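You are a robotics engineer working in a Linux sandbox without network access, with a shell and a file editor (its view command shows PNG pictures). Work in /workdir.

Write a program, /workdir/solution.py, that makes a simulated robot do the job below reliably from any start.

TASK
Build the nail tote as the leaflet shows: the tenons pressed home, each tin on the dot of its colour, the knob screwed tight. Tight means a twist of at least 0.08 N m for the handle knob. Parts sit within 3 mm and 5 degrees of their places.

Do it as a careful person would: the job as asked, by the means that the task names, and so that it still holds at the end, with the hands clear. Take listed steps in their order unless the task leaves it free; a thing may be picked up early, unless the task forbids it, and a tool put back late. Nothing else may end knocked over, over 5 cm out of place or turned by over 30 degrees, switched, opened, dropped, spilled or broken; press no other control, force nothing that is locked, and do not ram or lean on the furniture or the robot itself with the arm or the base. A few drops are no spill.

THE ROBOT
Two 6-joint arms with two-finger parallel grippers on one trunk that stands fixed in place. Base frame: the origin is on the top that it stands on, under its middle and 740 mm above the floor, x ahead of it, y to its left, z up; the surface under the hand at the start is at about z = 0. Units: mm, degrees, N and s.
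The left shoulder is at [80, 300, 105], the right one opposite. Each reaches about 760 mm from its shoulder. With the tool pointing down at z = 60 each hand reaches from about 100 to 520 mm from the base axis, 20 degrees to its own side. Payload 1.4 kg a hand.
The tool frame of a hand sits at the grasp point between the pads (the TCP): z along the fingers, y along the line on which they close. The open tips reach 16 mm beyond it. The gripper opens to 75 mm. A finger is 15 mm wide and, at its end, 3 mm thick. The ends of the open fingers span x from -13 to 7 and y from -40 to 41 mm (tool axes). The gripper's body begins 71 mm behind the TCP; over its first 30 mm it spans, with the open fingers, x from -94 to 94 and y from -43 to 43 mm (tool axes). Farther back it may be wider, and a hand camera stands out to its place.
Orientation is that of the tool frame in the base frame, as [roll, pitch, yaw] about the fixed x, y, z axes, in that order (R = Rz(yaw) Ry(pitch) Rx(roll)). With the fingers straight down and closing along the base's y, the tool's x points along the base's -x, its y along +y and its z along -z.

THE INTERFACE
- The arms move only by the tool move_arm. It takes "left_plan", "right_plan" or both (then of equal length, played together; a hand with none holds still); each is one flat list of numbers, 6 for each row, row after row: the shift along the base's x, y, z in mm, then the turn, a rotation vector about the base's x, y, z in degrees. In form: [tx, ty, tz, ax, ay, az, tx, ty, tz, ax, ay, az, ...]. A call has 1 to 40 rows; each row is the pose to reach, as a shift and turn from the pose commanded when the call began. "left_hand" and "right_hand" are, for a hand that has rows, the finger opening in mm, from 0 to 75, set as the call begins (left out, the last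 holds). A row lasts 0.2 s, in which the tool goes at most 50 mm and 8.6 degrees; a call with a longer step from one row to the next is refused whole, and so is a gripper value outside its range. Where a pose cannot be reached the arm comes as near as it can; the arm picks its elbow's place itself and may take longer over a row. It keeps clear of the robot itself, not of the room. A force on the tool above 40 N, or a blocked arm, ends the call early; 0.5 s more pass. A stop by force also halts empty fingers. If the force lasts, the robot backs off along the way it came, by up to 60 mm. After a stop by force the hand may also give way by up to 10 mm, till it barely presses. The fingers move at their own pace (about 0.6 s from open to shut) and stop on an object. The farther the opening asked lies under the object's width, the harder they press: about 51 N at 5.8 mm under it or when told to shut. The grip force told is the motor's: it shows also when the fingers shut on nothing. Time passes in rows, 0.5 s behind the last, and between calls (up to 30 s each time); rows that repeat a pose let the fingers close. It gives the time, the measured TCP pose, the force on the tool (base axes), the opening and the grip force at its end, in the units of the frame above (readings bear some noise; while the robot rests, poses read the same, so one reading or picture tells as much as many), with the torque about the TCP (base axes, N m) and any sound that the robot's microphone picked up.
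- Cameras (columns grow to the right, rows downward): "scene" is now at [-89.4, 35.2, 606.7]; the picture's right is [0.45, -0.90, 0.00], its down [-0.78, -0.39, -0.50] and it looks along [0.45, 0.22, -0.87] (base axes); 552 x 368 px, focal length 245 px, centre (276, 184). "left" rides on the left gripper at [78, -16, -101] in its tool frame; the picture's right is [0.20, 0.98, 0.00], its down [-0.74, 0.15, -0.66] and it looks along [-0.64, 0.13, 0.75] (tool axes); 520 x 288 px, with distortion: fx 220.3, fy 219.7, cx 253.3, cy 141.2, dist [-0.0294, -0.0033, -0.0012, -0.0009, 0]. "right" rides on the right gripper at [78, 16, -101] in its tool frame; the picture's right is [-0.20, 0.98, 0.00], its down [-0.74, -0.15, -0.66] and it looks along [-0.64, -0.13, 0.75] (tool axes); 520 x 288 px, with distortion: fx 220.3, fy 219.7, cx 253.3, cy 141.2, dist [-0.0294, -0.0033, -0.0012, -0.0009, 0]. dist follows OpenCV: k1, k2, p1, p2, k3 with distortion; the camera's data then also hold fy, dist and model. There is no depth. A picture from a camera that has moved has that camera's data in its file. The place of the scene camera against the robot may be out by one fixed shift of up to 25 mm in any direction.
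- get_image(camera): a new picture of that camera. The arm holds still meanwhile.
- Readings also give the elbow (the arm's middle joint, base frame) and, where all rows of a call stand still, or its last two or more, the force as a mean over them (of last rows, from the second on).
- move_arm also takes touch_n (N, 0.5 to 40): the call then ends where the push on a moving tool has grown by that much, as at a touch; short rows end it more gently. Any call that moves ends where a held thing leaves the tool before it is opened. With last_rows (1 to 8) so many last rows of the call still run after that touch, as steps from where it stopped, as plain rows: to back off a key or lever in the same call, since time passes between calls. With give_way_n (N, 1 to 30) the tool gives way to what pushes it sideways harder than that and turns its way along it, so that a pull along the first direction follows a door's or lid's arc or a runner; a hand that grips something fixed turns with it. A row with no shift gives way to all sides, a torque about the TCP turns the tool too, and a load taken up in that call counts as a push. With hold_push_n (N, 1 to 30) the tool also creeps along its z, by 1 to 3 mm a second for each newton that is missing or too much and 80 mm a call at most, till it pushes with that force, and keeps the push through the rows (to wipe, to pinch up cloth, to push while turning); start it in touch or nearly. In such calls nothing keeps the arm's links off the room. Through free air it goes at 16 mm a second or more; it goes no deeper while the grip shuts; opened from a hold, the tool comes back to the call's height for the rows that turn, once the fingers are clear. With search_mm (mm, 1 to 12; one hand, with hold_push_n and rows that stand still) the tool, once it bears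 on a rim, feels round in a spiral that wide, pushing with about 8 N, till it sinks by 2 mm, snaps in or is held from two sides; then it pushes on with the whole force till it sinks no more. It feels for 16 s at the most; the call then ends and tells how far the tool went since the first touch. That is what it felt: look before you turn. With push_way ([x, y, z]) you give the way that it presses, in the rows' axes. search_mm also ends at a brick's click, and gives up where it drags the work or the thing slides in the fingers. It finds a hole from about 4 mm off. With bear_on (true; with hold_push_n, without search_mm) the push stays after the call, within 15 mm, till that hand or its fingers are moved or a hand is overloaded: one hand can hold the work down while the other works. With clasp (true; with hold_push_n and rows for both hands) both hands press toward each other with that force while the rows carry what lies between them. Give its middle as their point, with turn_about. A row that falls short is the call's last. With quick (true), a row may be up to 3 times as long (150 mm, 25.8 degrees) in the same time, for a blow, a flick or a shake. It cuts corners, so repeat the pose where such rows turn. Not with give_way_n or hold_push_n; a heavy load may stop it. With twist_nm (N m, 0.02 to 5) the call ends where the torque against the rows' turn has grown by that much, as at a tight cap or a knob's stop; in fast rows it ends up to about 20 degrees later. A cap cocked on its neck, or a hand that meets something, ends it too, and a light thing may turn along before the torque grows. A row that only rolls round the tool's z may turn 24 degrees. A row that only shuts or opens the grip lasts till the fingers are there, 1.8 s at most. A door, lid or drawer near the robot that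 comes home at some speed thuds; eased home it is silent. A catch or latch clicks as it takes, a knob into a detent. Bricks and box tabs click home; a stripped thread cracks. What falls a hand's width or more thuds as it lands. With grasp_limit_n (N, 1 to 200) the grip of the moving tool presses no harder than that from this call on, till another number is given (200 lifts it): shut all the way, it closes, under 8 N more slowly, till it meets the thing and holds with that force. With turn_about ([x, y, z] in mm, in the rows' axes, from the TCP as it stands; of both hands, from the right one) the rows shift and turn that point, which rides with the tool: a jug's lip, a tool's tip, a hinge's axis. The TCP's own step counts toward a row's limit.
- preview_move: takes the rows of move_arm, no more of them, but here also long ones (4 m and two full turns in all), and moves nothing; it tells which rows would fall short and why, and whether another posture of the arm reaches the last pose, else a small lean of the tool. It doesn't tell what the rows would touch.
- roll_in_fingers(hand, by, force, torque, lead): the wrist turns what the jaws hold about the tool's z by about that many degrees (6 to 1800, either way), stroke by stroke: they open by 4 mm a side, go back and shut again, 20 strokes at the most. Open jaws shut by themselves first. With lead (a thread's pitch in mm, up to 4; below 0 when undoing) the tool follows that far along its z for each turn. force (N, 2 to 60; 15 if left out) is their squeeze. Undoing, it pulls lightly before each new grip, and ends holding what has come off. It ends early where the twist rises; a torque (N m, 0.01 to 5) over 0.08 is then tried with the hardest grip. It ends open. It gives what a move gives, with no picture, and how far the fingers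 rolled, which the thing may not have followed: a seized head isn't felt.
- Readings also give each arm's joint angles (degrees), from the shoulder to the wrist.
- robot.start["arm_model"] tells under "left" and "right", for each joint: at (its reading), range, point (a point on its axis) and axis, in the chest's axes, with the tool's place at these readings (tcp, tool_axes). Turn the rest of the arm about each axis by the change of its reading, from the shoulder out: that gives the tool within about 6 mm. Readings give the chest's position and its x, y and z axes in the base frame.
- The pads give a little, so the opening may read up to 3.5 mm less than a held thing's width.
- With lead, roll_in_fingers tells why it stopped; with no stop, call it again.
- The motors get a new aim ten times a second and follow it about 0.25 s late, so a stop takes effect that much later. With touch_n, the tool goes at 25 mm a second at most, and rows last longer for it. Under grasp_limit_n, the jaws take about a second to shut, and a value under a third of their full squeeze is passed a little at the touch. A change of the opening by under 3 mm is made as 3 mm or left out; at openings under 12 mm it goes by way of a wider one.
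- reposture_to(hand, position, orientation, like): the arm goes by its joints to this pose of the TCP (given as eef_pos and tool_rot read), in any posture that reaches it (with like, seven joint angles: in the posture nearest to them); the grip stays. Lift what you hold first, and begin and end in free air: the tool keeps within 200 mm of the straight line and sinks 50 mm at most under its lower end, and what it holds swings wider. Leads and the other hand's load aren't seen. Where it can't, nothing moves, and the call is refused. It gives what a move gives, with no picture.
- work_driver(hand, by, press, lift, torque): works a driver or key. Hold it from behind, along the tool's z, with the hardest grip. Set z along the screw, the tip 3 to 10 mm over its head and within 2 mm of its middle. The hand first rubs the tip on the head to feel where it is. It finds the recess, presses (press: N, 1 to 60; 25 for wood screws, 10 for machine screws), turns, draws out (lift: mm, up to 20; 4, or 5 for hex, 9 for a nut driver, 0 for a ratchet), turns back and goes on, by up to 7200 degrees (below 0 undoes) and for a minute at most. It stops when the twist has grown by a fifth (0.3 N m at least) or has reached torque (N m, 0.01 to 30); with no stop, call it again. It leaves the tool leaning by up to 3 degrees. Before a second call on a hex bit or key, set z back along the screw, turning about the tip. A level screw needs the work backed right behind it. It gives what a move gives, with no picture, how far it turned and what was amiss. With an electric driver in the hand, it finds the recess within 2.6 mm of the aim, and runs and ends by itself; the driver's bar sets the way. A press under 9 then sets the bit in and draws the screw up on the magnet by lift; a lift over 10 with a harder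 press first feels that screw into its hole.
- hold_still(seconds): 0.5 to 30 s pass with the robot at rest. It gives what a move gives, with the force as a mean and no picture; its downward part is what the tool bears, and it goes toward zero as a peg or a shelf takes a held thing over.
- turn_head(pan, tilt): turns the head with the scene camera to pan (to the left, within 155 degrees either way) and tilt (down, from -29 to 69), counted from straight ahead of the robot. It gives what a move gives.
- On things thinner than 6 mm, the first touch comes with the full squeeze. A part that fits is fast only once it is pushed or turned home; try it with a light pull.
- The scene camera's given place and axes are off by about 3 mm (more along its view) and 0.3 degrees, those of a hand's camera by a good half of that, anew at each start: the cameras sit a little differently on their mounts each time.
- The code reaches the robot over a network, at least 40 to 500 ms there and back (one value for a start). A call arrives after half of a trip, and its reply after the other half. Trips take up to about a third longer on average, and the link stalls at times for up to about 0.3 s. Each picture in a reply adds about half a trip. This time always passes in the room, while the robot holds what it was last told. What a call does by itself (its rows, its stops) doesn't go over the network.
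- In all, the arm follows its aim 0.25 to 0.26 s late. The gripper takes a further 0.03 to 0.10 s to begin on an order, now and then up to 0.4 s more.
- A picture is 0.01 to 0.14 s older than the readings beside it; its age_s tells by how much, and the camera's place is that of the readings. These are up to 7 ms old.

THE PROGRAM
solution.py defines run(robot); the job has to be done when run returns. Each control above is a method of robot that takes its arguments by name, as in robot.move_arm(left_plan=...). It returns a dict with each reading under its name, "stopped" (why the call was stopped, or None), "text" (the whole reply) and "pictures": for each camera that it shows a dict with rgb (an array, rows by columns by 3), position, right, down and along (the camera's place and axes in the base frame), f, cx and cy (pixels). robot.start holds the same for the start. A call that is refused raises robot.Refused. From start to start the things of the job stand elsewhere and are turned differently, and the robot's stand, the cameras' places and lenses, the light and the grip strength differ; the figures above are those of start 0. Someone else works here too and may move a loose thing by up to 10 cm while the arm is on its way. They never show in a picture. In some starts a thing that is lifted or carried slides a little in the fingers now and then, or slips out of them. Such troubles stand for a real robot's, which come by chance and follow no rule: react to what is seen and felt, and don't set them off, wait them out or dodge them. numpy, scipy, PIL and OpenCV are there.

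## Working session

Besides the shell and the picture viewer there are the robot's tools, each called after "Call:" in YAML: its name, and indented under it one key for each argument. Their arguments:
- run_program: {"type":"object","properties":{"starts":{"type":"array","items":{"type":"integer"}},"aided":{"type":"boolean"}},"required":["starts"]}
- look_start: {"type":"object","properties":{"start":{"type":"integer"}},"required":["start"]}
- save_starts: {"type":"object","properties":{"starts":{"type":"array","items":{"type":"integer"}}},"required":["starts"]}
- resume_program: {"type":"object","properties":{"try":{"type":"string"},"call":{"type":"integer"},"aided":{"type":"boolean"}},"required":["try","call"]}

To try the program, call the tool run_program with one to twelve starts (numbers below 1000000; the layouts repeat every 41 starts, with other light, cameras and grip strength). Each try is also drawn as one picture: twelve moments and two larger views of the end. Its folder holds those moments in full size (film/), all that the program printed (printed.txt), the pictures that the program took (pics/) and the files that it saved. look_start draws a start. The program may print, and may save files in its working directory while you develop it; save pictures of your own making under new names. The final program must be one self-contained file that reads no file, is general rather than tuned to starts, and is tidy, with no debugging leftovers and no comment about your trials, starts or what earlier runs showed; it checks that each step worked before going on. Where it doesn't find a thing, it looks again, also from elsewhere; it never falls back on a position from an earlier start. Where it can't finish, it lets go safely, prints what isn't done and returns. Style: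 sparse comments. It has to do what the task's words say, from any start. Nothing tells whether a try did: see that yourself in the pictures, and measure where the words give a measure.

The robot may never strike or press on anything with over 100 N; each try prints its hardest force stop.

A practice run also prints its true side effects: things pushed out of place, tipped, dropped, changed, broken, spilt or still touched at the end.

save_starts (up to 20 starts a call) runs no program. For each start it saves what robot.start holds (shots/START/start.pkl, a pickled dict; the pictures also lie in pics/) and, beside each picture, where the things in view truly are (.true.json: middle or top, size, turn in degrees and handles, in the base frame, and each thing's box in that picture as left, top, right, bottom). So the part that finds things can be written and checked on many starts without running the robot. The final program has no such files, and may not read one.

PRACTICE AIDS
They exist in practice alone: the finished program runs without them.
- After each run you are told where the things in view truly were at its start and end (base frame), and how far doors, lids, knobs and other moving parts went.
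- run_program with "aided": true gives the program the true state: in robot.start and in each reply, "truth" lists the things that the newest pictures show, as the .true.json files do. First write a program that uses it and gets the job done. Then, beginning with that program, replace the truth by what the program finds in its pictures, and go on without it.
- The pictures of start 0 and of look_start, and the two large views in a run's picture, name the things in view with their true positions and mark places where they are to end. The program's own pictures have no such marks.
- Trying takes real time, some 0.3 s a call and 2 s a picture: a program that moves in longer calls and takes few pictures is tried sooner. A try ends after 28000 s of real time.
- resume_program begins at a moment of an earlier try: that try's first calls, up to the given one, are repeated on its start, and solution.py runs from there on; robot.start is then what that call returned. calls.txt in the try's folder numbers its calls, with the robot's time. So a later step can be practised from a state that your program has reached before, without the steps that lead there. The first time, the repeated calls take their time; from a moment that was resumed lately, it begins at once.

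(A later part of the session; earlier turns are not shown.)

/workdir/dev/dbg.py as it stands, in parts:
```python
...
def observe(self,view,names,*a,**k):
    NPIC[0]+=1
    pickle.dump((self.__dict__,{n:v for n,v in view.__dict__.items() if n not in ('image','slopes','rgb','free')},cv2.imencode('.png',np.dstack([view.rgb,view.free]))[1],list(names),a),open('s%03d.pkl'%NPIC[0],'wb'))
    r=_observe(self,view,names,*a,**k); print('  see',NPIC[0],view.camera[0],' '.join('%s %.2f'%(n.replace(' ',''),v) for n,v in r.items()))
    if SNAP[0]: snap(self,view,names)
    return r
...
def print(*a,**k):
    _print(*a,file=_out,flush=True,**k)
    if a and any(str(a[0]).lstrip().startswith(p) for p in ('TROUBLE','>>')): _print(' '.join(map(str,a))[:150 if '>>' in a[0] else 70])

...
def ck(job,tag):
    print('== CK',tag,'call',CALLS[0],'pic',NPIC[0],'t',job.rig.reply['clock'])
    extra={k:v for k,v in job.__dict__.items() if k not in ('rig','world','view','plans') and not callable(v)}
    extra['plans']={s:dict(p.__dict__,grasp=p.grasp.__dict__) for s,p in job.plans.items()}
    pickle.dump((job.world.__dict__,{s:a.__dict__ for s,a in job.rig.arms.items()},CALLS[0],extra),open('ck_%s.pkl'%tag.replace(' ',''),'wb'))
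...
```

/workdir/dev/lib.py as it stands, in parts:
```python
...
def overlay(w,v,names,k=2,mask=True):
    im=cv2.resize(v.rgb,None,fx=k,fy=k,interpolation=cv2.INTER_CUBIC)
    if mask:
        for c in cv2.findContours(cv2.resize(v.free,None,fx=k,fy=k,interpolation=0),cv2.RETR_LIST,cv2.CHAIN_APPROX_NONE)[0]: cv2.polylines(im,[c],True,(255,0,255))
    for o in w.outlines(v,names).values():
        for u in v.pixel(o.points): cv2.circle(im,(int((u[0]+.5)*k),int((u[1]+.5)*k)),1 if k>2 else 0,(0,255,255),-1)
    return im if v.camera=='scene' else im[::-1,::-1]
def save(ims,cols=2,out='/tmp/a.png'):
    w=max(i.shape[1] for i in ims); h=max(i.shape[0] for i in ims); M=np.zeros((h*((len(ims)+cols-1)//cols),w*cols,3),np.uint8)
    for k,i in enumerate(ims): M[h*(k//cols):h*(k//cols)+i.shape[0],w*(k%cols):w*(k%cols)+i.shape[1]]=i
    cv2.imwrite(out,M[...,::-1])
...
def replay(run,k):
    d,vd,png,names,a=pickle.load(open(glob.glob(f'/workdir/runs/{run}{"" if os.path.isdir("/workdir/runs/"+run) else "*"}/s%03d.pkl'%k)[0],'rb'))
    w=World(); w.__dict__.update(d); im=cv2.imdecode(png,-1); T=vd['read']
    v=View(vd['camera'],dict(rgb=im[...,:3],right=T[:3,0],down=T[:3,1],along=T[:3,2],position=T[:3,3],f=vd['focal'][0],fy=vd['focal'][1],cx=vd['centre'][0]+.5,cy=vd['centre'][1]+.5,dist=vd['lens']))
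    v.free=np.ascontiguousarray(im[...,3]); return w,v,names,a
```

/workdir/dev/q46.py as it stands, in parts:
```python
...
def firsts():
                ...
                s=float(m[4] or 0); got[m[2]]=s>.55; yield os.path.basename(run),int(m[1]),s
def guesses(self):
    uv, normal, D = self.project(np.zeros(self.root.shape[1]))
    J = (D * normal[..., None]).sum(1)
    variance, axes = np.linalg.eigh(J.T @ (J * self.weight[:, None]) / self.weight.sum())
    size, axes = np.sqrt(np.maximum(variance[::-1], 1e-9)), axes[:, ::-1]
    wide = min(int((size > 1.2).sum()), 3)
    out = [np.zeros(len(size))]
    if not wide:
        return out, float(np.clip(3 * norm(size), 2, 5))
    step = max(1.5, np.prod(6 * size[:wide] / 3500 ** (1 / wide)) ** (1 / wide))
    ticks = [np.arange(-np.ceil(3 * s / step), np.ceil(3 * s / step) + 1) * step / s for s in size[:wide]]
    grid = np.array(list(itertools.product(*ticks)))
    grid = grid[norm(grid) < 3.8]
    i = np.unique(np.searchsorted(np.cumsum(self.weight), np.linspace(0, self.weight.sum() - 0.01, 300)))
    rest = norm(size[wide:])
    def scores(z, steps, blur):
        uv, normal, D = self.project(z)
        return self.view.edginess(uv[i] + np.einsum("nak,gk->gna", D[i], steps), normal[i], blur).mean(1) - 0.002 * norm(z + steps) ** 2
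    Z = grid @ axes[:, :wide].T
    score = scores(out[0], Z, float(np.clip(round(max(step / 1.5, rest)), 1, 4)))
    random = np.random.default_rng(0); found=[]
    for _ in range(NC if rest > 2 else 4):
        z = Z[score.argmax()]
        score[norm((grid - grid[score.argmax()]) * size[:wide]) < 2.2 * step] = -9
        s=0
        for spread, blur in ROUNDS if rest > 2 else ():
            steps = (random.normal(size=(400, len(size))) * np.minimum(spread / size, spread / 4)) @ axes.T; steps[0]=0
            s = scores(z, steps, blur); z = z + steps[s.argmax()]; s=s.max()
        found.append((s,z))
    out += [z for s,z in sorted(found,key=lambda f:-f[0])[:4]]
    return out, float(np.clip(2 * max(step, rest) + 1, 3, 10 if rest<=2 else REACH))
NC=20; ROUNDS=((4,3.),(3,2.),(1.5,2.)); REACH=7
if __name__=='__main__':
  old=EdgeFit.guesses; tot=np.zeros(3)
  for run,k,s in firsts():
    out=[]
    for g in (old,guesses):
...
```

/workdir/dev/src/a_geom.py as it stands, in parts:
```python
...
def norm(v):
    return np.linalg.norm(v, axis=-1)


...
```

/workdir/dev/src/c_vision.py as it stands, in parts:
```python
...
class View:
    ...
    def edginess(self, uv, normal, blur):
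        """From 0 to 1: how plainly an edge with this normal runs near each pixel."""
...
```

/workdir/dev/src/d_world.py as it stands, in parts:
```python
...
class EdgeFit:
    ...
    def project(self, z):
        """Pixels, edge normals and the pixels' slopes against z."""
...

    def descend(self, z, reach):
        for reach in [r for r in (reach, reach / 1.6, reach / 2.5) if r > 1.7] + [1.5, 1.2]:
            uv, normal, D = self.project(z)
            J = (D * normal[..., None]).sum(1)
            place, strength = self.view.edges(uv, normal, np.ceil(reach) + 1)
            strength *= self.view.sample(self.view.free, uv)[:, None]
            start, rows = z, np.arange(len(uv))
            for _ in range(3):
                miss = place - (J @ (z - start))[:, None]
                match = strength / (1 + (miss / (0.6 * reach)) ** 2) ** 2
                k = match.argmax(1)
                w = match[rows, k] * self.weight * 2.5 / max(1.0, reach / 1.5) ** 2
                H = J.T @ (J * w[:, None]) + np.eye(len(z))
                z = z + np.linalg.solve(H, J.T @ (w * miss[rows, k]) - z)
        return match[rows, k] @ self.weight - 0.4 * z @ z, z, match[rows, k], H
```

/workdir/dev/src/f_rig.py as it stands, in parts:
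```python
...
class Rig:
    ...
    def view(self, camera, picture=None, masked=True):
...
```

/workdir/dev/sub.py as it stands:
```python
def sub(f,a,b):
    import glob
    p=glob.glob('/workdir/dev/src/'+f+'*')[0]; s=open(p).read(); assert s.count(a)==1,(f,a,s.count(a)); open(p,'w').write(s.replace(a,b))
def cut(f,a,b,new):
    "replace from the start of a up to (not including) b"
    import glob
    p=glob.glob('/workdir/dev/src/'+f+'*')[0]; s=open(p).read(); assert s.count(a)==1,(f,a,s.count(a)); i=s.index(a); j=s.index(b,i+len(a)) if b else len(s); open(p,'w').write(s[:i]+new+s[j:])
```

```bash
cd /workdir/dev; cat > _e.py <<'EOF'
from sub import *
cut('d_','    def guesses(self):','    def descend','''    def guesses(self):
        """Starting points: the best of a grid along the least certain directions, and how far off they may be."""
        calm = np.zeros(self.root.shape[1])
        _, normal, D = self.project(calm)
        J = (D * normal[..., None]).sum(1)
        variance, axes = np.linalg.eigh(J.T @ (J * self.weight[:, None]) / self.weight.sum())
        size, axes = np.sqrt(np.maximum(variance[::-1], 1e-9)), axes[:, ::-1]
        wide = min(int((size > 1.2).sum()), 3)
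        if not wide:
            return [calm], float(np.clip(3 * norm(size), 2, 5))
        step, rest = max(1.5, np.prod(6 * size[:wide] / 3500 ** (1 / wide)) ** (1 / wide)), norm(size[wide:])
        ticks = [np.arange(-np.ceil(3 * s / step), np.ceil(3 * s / step) + 1) * step / s for s in size[:wide]]
        grid = np.array(list(itertools.product(*ticks)))
        grid = grid[norm(grid) < 3.8]
        scores, found = self.scores(calm, grid @ axes[:, :wide].T, np.clip(round(max(step / 1.5, rest)), 1, 4)), []
        random = np.random.default_rng(0)
        for _ in range(30 if rest > 2 else 4):
            k = scores.argmax()
            score, z = scores[k], axes[:, :wide] @ grid[k]
            scores[norm((grid - grid[k]) * size[:wide]) < 2.2 * step] = -9
            for spread in (4, 3, 2, 1) if rest > 2 else ():
                steps = np.r_[[calm], random.normal(size=(400, len(size))) * spread / np.maximum(size, 4) @ axes.T]
                near = self.scores(z, steps, min(spread, 3))
                score, z = near.max(), z + steps[near.argmax()]
            found.append((score, z))
        starts = [z for _, z in sorted(found, key=lambda f: -f[0])[:4]]
        return [calm] + starts, 5.0 if rest > 2 else float(np.clip(2 * max(step, rest) + 1, 3, 10))

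    def scores(self, z, steps, blur):
        """Roughly how well the edges match after each of these steps from z."""
        i = np.unique(np.searchsorted(np.cumsum(self.weight), np.linspace(0, self.weight.sum() - 0.01, 300)))
        uv, normal, D = (values[i] for values in self.project(z))
        match = self.view.edginess(uv + np.einsum("nak,gk->gna", D, steps), normal, float(blur))
        return match.mean(1) - 0.002 * norm(z + steps) ** 2

''')
EOF
python3 _e.py; sed -i "s/extra\['plans'\]={s:dict(p.__dict__,grasp=p.grasp.__dict__)/extra['plans']={s:dict(p.__dict__,next=None,grasp=p.grasp.__dict__)/" dbg.py
python3 - <<'EOF'
from q46 import *
S=[]
for run,k,s in firsts():
    w,v,names,a=replay(run,k); S.append(w.observe(v,names).get('floor',0))
S=np.array(S); print(len(S),(S>.55).sum())
EOF
for s in 0 1; do sed -n '/LOST cross/,$p' ../runs/052_start$s/log.txt | cut -c1-200 | head -48; echo; done; sed -n '/LOST end/,$p' ../runs/052_start2/log.txt | grep -v '  see' | cut -c1-200 | head -30
```

```text
108 106
>> LOST cross 1 left t 128.8 [205.6 238.   92.   -4.3  -6.   -0.2]
  see 33 s floor 0.89 long 0.77 side1 0.64 side2 0.75 cross2 0.59 end1 0.46 end2 0.37 rod 0.35
  see 34 s floor 0.92 long 0.84 side1 0.59 side2 0.81 cross2 0.57 end1 0.40 end2 0.18 rod 0.28
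  see 35 l floor 0.66 long 0.79 side1 0.80 side2 0.89 cross2 0.60 end1 0.61 end2 0.68 rod 0.33
  see 36 l cross1 0.49
  hunt cross 1 left 0.42 0.49 3.3 [ 214.   295.6   14.5    0.     0.  -180. ]
  see 37 r floor 0.87 long 0.82 side1 0.79 side2 0.71 cross2 0.71 end1 0.62 end2 0.46 rod 0.54
  see 38 r cross1 0.71
  hunt cross 1 right 0.48 0.71 1.6 [ 213.1  294.8   15.6    0.     0.  -179.9]
>> found cross 1 [213.4 295.2  29.6] tilt 1 t 173 [-0.4  1.8  0.4] 0
  see 39 l floor 0.74 long 0.78 side1 0.77 side2 0.77 cross1 0.52 cross2 0.69 end1 0.59 end2 0.71 rod 0.48
  see 40 l floor 0.73 long 0.78 side1 0.77 side2 0.74 cross1 0.47 cross2 0.70 end1 0.62 end2 0.73 rod 0.55
  pick cross 1 left [  0.3   0.4 -25.3] [ 0.8 -0.1  0.6] [ 0.8 -0.1  0.6] 16.4
  grip left 0 7.3 50.7
  see 41 l floor 0.86 long 0.82 side1 0.77 side2 0.64 cross1 0.69 cross2 0.74 end1 0.59 rod 0.44
  see 42 r floor 0.79 long 0.64 side1 0.57 side2 0.51 cross1 0.60 cross2 0.78 end1 0.72 end2 0.67 rod 0.69
  see 43 l floor 0.82 long 0.75 side1 0.72 cross1 0.62 cross2 0.65 end1 0.51 end2 0.31 rod 0.47
  see 44 r floor 0.77 long 0.62 side1 0.58 side2 0.49 cross1 0.62 cross2 0.66 end1 0.68 end2 0.58 rod 0.19
  tenon (1, -1, 1) [ 0.6  4.   4.1  5.2 10.4 10.9] [ 0.6 -0.5  1.7 -0.1 -0.1 -0.2]
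  grip left 21.0 21.1 0.1
  see 45 l floor 0.81 long 0.80 side1 0.77 side2 0.63 cross1 0.42 cross2 0.72 end1 0.59 rod 0.43
  see 46 r floor 0.77 long 0.61 side1 0.59 side2 0.44 cross1 0.53 cross2 0.76 end1 0.73 end2 0.69 rod 0.41
  lift 0.14412543810609152
  see 47 l floor 0.79 long 0.79 side1 0.80 side2 0.83 cross1 0.49
  press cross 1 17 1
== CK cross 2 call 125 pic 47 t 236.8
  see 48 l floor 0.56 long 0.64 side1 0.71 side2 0.67 cross2 0.35 end1 0.15 end2 0.04 rod 0.21
  see 49 l floor 0.69 long 0.63 side1 0.72 side2 0.76 cross2 0.38 end1 0.36 end2 0.34 rod 0.34
  pick cross 2 left [ -1.5   0.4 -22.6] [ 0.7 -1.   0.3] [ 0.7 -1.   0.3] 13.5
  grip left 0 7.3 51.0
  TROUBLE the cross 2 is not where it was 49 [('fit_panel', 2053), ('insert_panel', 2076), ('go', 1640), ('go', 1124)]
>> LOST cross 2 left t 256.9 [225.8  41.   45.5   0.1   0.5   0.1]
  see 50 s floor 0.86 long 0.76 side1 0.64 side2 0.74 cross1 0.67 end1 0.49 end2 0.37 rod 0.27
  see 51 s floor 0.83 long 0.72 side1 0.61 side2 0.70 cross1 0.66 end1 0.49 end2 0.36 rod 0.33
  see 52 l floor 0.83 long 0.78 side1 0.59 side2 0.73 cross1 0.53 rod 0.23 white 0.36 orange 0.59 blue 0.62 knob 0.70
  see 53 l cross2 0.48
  hunt cross 2 left 0.3 0.48 41.8 [328.   78.4  55.4 -58.1  -0.9  70. ]
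  see 54 r floor 0.83 long 0.82 side1 0.87 side2 0.73 cross1 0.74 end1 0.55 end2 0.63 rod 0.48 yellow 0.65
  see 55 r cross2 0.76
  hunt cross 2 right 0.36 0.76 101.8 [225.   96.8  17.4  -0.2  -1.   -1.7]
  see 56 l floor 0.74 long 0.83 side1 0.86 side2 0.53 cross1 0.61 end1 0.61 end2 0.73 rod 0.51 white 0.15 yellow 0.64 blue 0.65
  see 57 l cross2 0.43
  hunt cross 2 left 0.3 0.43 0.7 [226.   96.8  17.9   0.6  -3.3  -3.4]
>> found cross 2 [224.2  98.7  33.3] tilt 4 t 320 [-2.2  5.3 -5.3] 0
  see 58 l floor 0.72 long 0.84 side1 0.80 side2 0.89 cross1 0.43 cross2 0.39 end1 0.58 end2 0.61 rod 0.47
  see 59 l floor 0.67 long 0.77 side1 0.61 cross1 0.47 cross2 0.41 end1 0.57 end2 0.68 rod 0.51
  pick cross 2 left [  1.2  -0.2 -22.8] [1.8 0.2 1. ] [1.9 1.  0. ] 15.7
  grip left 0 7.3 51.0

>> LOST cross 1 left t 119.0 [243.  114.3  53.9   1.    1.   -5. ]
  see 33 s floor 0.88 long 0.75 side1 0.58 side2 0.81 cross2 0.67 end1 0.66 end2 0.68 rod 0.43
  see 34 s floor 0.90 long 0.81 side1 0.60 side2 0.83 cross2 0.60 end1 0.64 end2 0.73 rod 0.47
  see 35 l floor 0.62 long 0.80 side1 0.77 side2 0.43 cross2 0.46 end1 0.39 rod 0.30 white 0.41 black 0.57 orange 0.53 red 0.60
  see 36 l 
  hunt cross 1 left 0.33 0 60.9 [243.  122.3  14.6   3.  125.9 125.9]
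  see 37 r floor 0.75 long 0.86 side1 0.94 side2 0.87 cross2 0.64 end1 0.51 rod 0.34 knob 0.84
  see 38 r cross1 0.36
  hunt cross 1 right 0.32 0.36 0.8 [243.6 150.9  14.5  90.   -0.9  -0.9]
>> found cross 1 [243.2 131.1  15.7] tilt 91 t 167 [-13.2  66.9  -1.7] 69
  TROUBLE the cross 1 is not where it was 38 [('fit_panel', 2053), ('insert_panel', 2070), ('right_panel', 2040)]
>> LOST cross 1 None t 167.4 [243.3 145.1  16.   91.2  -0.4  -0.6]
  see 39 s floor 0.88 long 0.78 side1 0.52 side2 0.83 cross2 0.68 end1 0.63 end2 0.70 rod 0.46
  see 40 s floor 0.90 long 0.75 side1 0.63 side2 0.85 cross2 0.67 end1 0.64 end2 0.72 rod 0.41
  see 41 l floor 0.63 long 0.83 side1 0.77 side2 0.48 cross2 0.47 end1 0.37 rod 0.32 white 0.39 black 0.64 orange 0.57 red 0.15
  see 42 l cross1 0.30
  hunt cross 1 left 0.34 0.3 61.4 [243.3 123.   14.7   1.  126.8 126.8]
  see 43 r floor 0.75 long 0.85 side1 0.94 side2 0.87 cross2 0.62 end1 0.57 rod 0.36 knob 0.83
  see 44 r cross1 0.34
  hunt cross 1 right 0.33 0.34 80.4 [207.7 222.2  21.3  90.   -3.3  -3.3]
  see 45 l floor 0.79 long 0.81 side1 0.76 side2 0.34 cross2 0.37 end1 0.42 end2 0.59 rod 0.51 red 0.60 yellow 0.55
  see 46 l 
  hunt cross 1 left 0.32 0 0.0 [207.7 222.2  21.3  90.   -3.3  -3.3]
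  see 47 r floor 0.69 cross2 0.67 end1 0.40 end2 0.57 rod 0.47 knob 0.87
  see 48 r 
  hunt cross 1 right 0.33 0 0.0 [207.7 222.2  21.3  90.   -3.3  -3.3]
  see 49 l floor 0.76 long 0.64 side1 0.57 side2 0.48 cross2 0.56 rod 0.38 white 0.41 black 0.62 orange 0.64 red 0.59 yellow 0.60 blue 0.64 knob 0.91
  see 50 l cross1 0.39
  hunt cross 1 left 0.33 0.39 1.1 [209.1 222.   20.3  88.   -6.7  -3.3]
>> found cross 1 [208.2 206.6  18.3] tilt 83 t 279 [21.8 -8.6 -4.3] 69
  hand over cross 1 left 24.4 [  39.5   13.8   20.   -20.5  116.4 -116.4] [ 340.3 -112.   203.1   24.6  -49.5  -29.1] [ 46.   0.  35.   0. 180.   0.]
  see 51 l floor 0.83 long 0.80 side1 0.68 side2 0.66 cross1 0.30 cross2 0.47 end1 0.55 rod 0.43
  see 52 l floor 0.77 long 0.81 side1 0.65 side2 0.62 cross1 0.33 cross2 0.48 end1 0.50 rod 0.27
  pick cross 1 left [  8.3  -4.  -19.2] [ 2.3 -0.5  1.7] [ 0.1 -1.5  0.3] 24.4
  grip left 0 39.2 49.7
  see 53 l 
  see 54 r cross1 0.38
  TROUBLE the left hand is busy 54 [('fit_panel', 2053), ('insert_panel', 2070), ('right_panel', 2038), ('hand_over', 1760)]
  see 55 s floor 0.87 long 0.73 side1 0.48 side2 0.79 cross1 0.38 end2 0.48 rod 0.39
  hand over cross 1 left 10 [  40.8   14.1   20.   -21.6  116.1 -115.8] [375.3  82.2 129.6  85.   -6.3   2.1] [ 46.   0.  35.   0. 180.   0.]
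  see 56 l long 0.68 side1 0.47 side2 0.66 cross1 0.33 rod 0.24
  see 57 r floor 0.85 long 0.79 side1 0.60 side2 0.79 cross1 0.23 cross2 0.78 end1 0.50 end2 0.76 rod 0.38
  see 58 r floor 0.74 cross1 0.22 cross2 0.61 end1 0.25 end2 0.31
  see 59 r floor 0.74 cross1 0.23 cross2 0.65 end1 0.43 end2 0.21
  pick cross 1 right [-1.3 33.1 -3.5] [ 0.1 -0.1 -0.8] [ 0.1 -0.1 -0.8] 31.5
  grip right 0 7.4 50.3
  grip left 56 55.9 0.1
  see 60 r floor 0.83 cross1 0.36

>> LOST end 2 left t 399.7 [340.8 193.1 151.5 -11.  -17.9   5.1]
  hunt end 2 left 0.24 0 4.0 [365.  312.4  29.7   0.4 127.1 127.1]
  hunt end 2 right 0.17 0 27.0 [383.  296.   18.7   0.8 126.9 126.9]
  hunt end 2 left 0.15 0 35.9 [ 398.6  329.2    6.1    6.6 -124.1 -124.1]
  hunt end 2 right 0.16 0 247.8 [357.4 226.3  14.6  89.4 -12.1 -12.1]
  hunt end 2 left 0.15 0 1.4 [356.9 227.6  15.1  89.4 -11.9 -11.9]
  hunt end 2 right 0.15 0 1.3 [356.7 228.7  16.   89.4 -11.7 -11.7]
  hunt end 2 left 0.15 0 4.6 [358.5 232.9  15.   89.4 -12.5 -12.5]
  hunt end 2 right 0.15 0 0.9 [357.6 232.9  15.8  89.4 -12.2 -12.2]
  TROUBLE the end 2 is not where it was 87 [('recover', 2478), ('hunt', 1627)]
  hunt end 2 left 0.24 0 9.9 [365.3 313.7  28.    1.1 126.8 126.8]
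  hunt end 2 right 0.18 0 34.2 [ 392.   321.6    6.     0.5 -127.1 -127.1]
  hunt end 2 left 0.16 0 2.1 [ 391.5  322.1    6.     1.9 -126.4 -126.4]
  hunt end 2 right 0.14 0 0.5 [ 391.6  321.6    6.     1.8 -126.5 -126.5]
  hunt end 2 left 0.15 0 239.3 [358.3 227.1  14.9  89.4 -12.2 -12.2]
  hunt end 2 right 0.15 0 15.5 [357.9 242.2  16.7  89.3 -12.8 -12.8]
  hunt end 2 left 0.16 0.34 11.7 [352.8 251.2  22.7  89.4 -12.5 -12.5]
  hunt end 2 right 0.15 0 0.6 [353.7 251.1  22.8  89.3 -12.7 -12.7]
  TROUBLE the end 2 is not where it was 105 [('recover', 2478), ('hunt', 1627)]
  hunt end 2 left 0.27 0.55 6.4 [ 372.   311.2   33.5   -8.  -119.9 -120. ]
  hunt end 2 right 0.26 0.55 3.2 [ 370.9  310.3   36.7   -8.6 -119.8 -118.6]
>> found end 2 [365.7 382.3  36.8] tilt 89 t 902 [  6.3 -13.3   1.2] 89
  TROUBLE the end 2 is not where it was 111 [('fit_panel', 2053), ('insert_panel', 2070), ('right_panel', 2040)]
>> LOST end 2 None t 901.9 [ 370.6  311.4   36.    -8.6 -118.7 -119.2]
  hunt end 2 left 0.26 0 21.2 [ 371.1  313.4   23.8    0.8 -126.9 -126.9]
  hunt end 2 right 0.24 0 2.4 [367.5 314.2  25.5   1.1 126.8 126.8]
  hunt end 2 left 0.24 0 9.2 [ 375.8  316.6   18.6    1.4 -126.6 -126.6]
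  hunt end 2 right 0.25 0 1.7 [ 374.7  318.3   18.8    0.7 -127.  -127. ]
  hunt end 2 left 0.22 0 1.7 [ 375.7  316.7   19.2    1.6 -126.5 -126.5]
  hunt end 2 right 0.22 0 1.4 [ 375.1  317.9   18.8    0.7 -127.  -127. ]
```

```bash
cd /workdir/dev; python3 - <<'EOF'
from lib import *
ims=[]
for run,ks,n in (('052_start0',(51,53,55),'cross 2'),('052_start1',(34,36,38),'cross 1'),('052_start2',(71,73,75),'end 2')):
    for k in ks:
        w,v,names,a=replay(run,k); im=overlay(w,v,[n],1,False); ims.append(im[40:328,:520] if v.camera=='scene' else im)
save(ims,3)
EOF
sed -n '/== CK cross 1/,$p' ../runs/052_start5/log.txt | grep -A24 'hand over' | cut -c1-200
```

```text
  hand over cross 2 right 1.6 [  42.5   13.2   20.     0.   127.3 -127.3] [336.5 -80.2 221.9 -10.7  94.3 112. ] [ 40.   0.  35.   0. 172.   0.]
  see 43 r floor 0.79 cross1 0.49 cross2 0.40 end1 0.56 rod 0.58
  see 44 r floor 0.76 cross1 0.52 cross2 0.06 end1 0.11 rod 0.11
  pick cross 2 right [  1.2  -0.7 -18.7] [-0.3  1.3  0.8] [0.2 0.7 1.2] 1.6
  grip right 0 39.2 56.7
  see 45 r floor 0.68 long 0.50 side1 0.47 side2 0.38 cross1 0.63 cross2 0.49 end1 0.45 end2 0.64 rod 0.36
  see 46 l cross2 0.42
  see 47 l long 0.53 side1 0.62 side2 0.69 cross2 0.41
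  see 48 l long 0.48 side1 0.58 side2 0.69 cross2 0.42
  pick cross 2 left [-14.8 -27.9 -14.1] [1.2 2.5 1.8] [3.7 4.  0.1] 13.4
  grip left 0 7.2 56.0
  grip right 56 56.0 0.1
  see 49 l floor 0.86 long 0.86 side1 0.85 cross1 0.56 cross2 0.55 end1 0.61 end2 0.46 rod 0.45
  see 50 r floor 0.71 long 0.77 side1 0.70 side2 0.54 cross1 0.68 cross2 0.51 end1 0.52 end2 0.56
  see 51 l floor 0.80 long 0.62 side1 0.79 cross1 0.55 cross2 0.50 end1 0.58 end2 0.58 rod 0.49
  see 52 r floor 0.68 long 0.76 side1 0.71 side2 0.55 cross1 0.62 cross2 0.59 end1 0.61 end2 0.48
  tenon (1, -1, 1) [ 0.8  1.1  4.5  5.7 10.  12. ] [ 0.4 -1.5  2.  -0.8  0.4  0.2]
  grip left 21.0 21.2 0.0
  see 53 l floor 0.79 long 0.85 side1 0.77 cross1 0.57 cross2 0.33 end1 0.58 end2 0.52 rod 0.46
  see 54 r floor 0.67 long 0.78 side1 0.72 side2 0.57 cross1 0.63 cross2 0.67 end1 0.57 end2 0.50
  lift 1.2935112355820708
  see 55 l floor 0.78 long 0.81 side1 0.80 side2 0.69 cross1 0.37 cross2 0.48
  press cross 2 17 1
== CK end 1 call 182 pic 55 t 344.8
Traceback (most recent call last):
```

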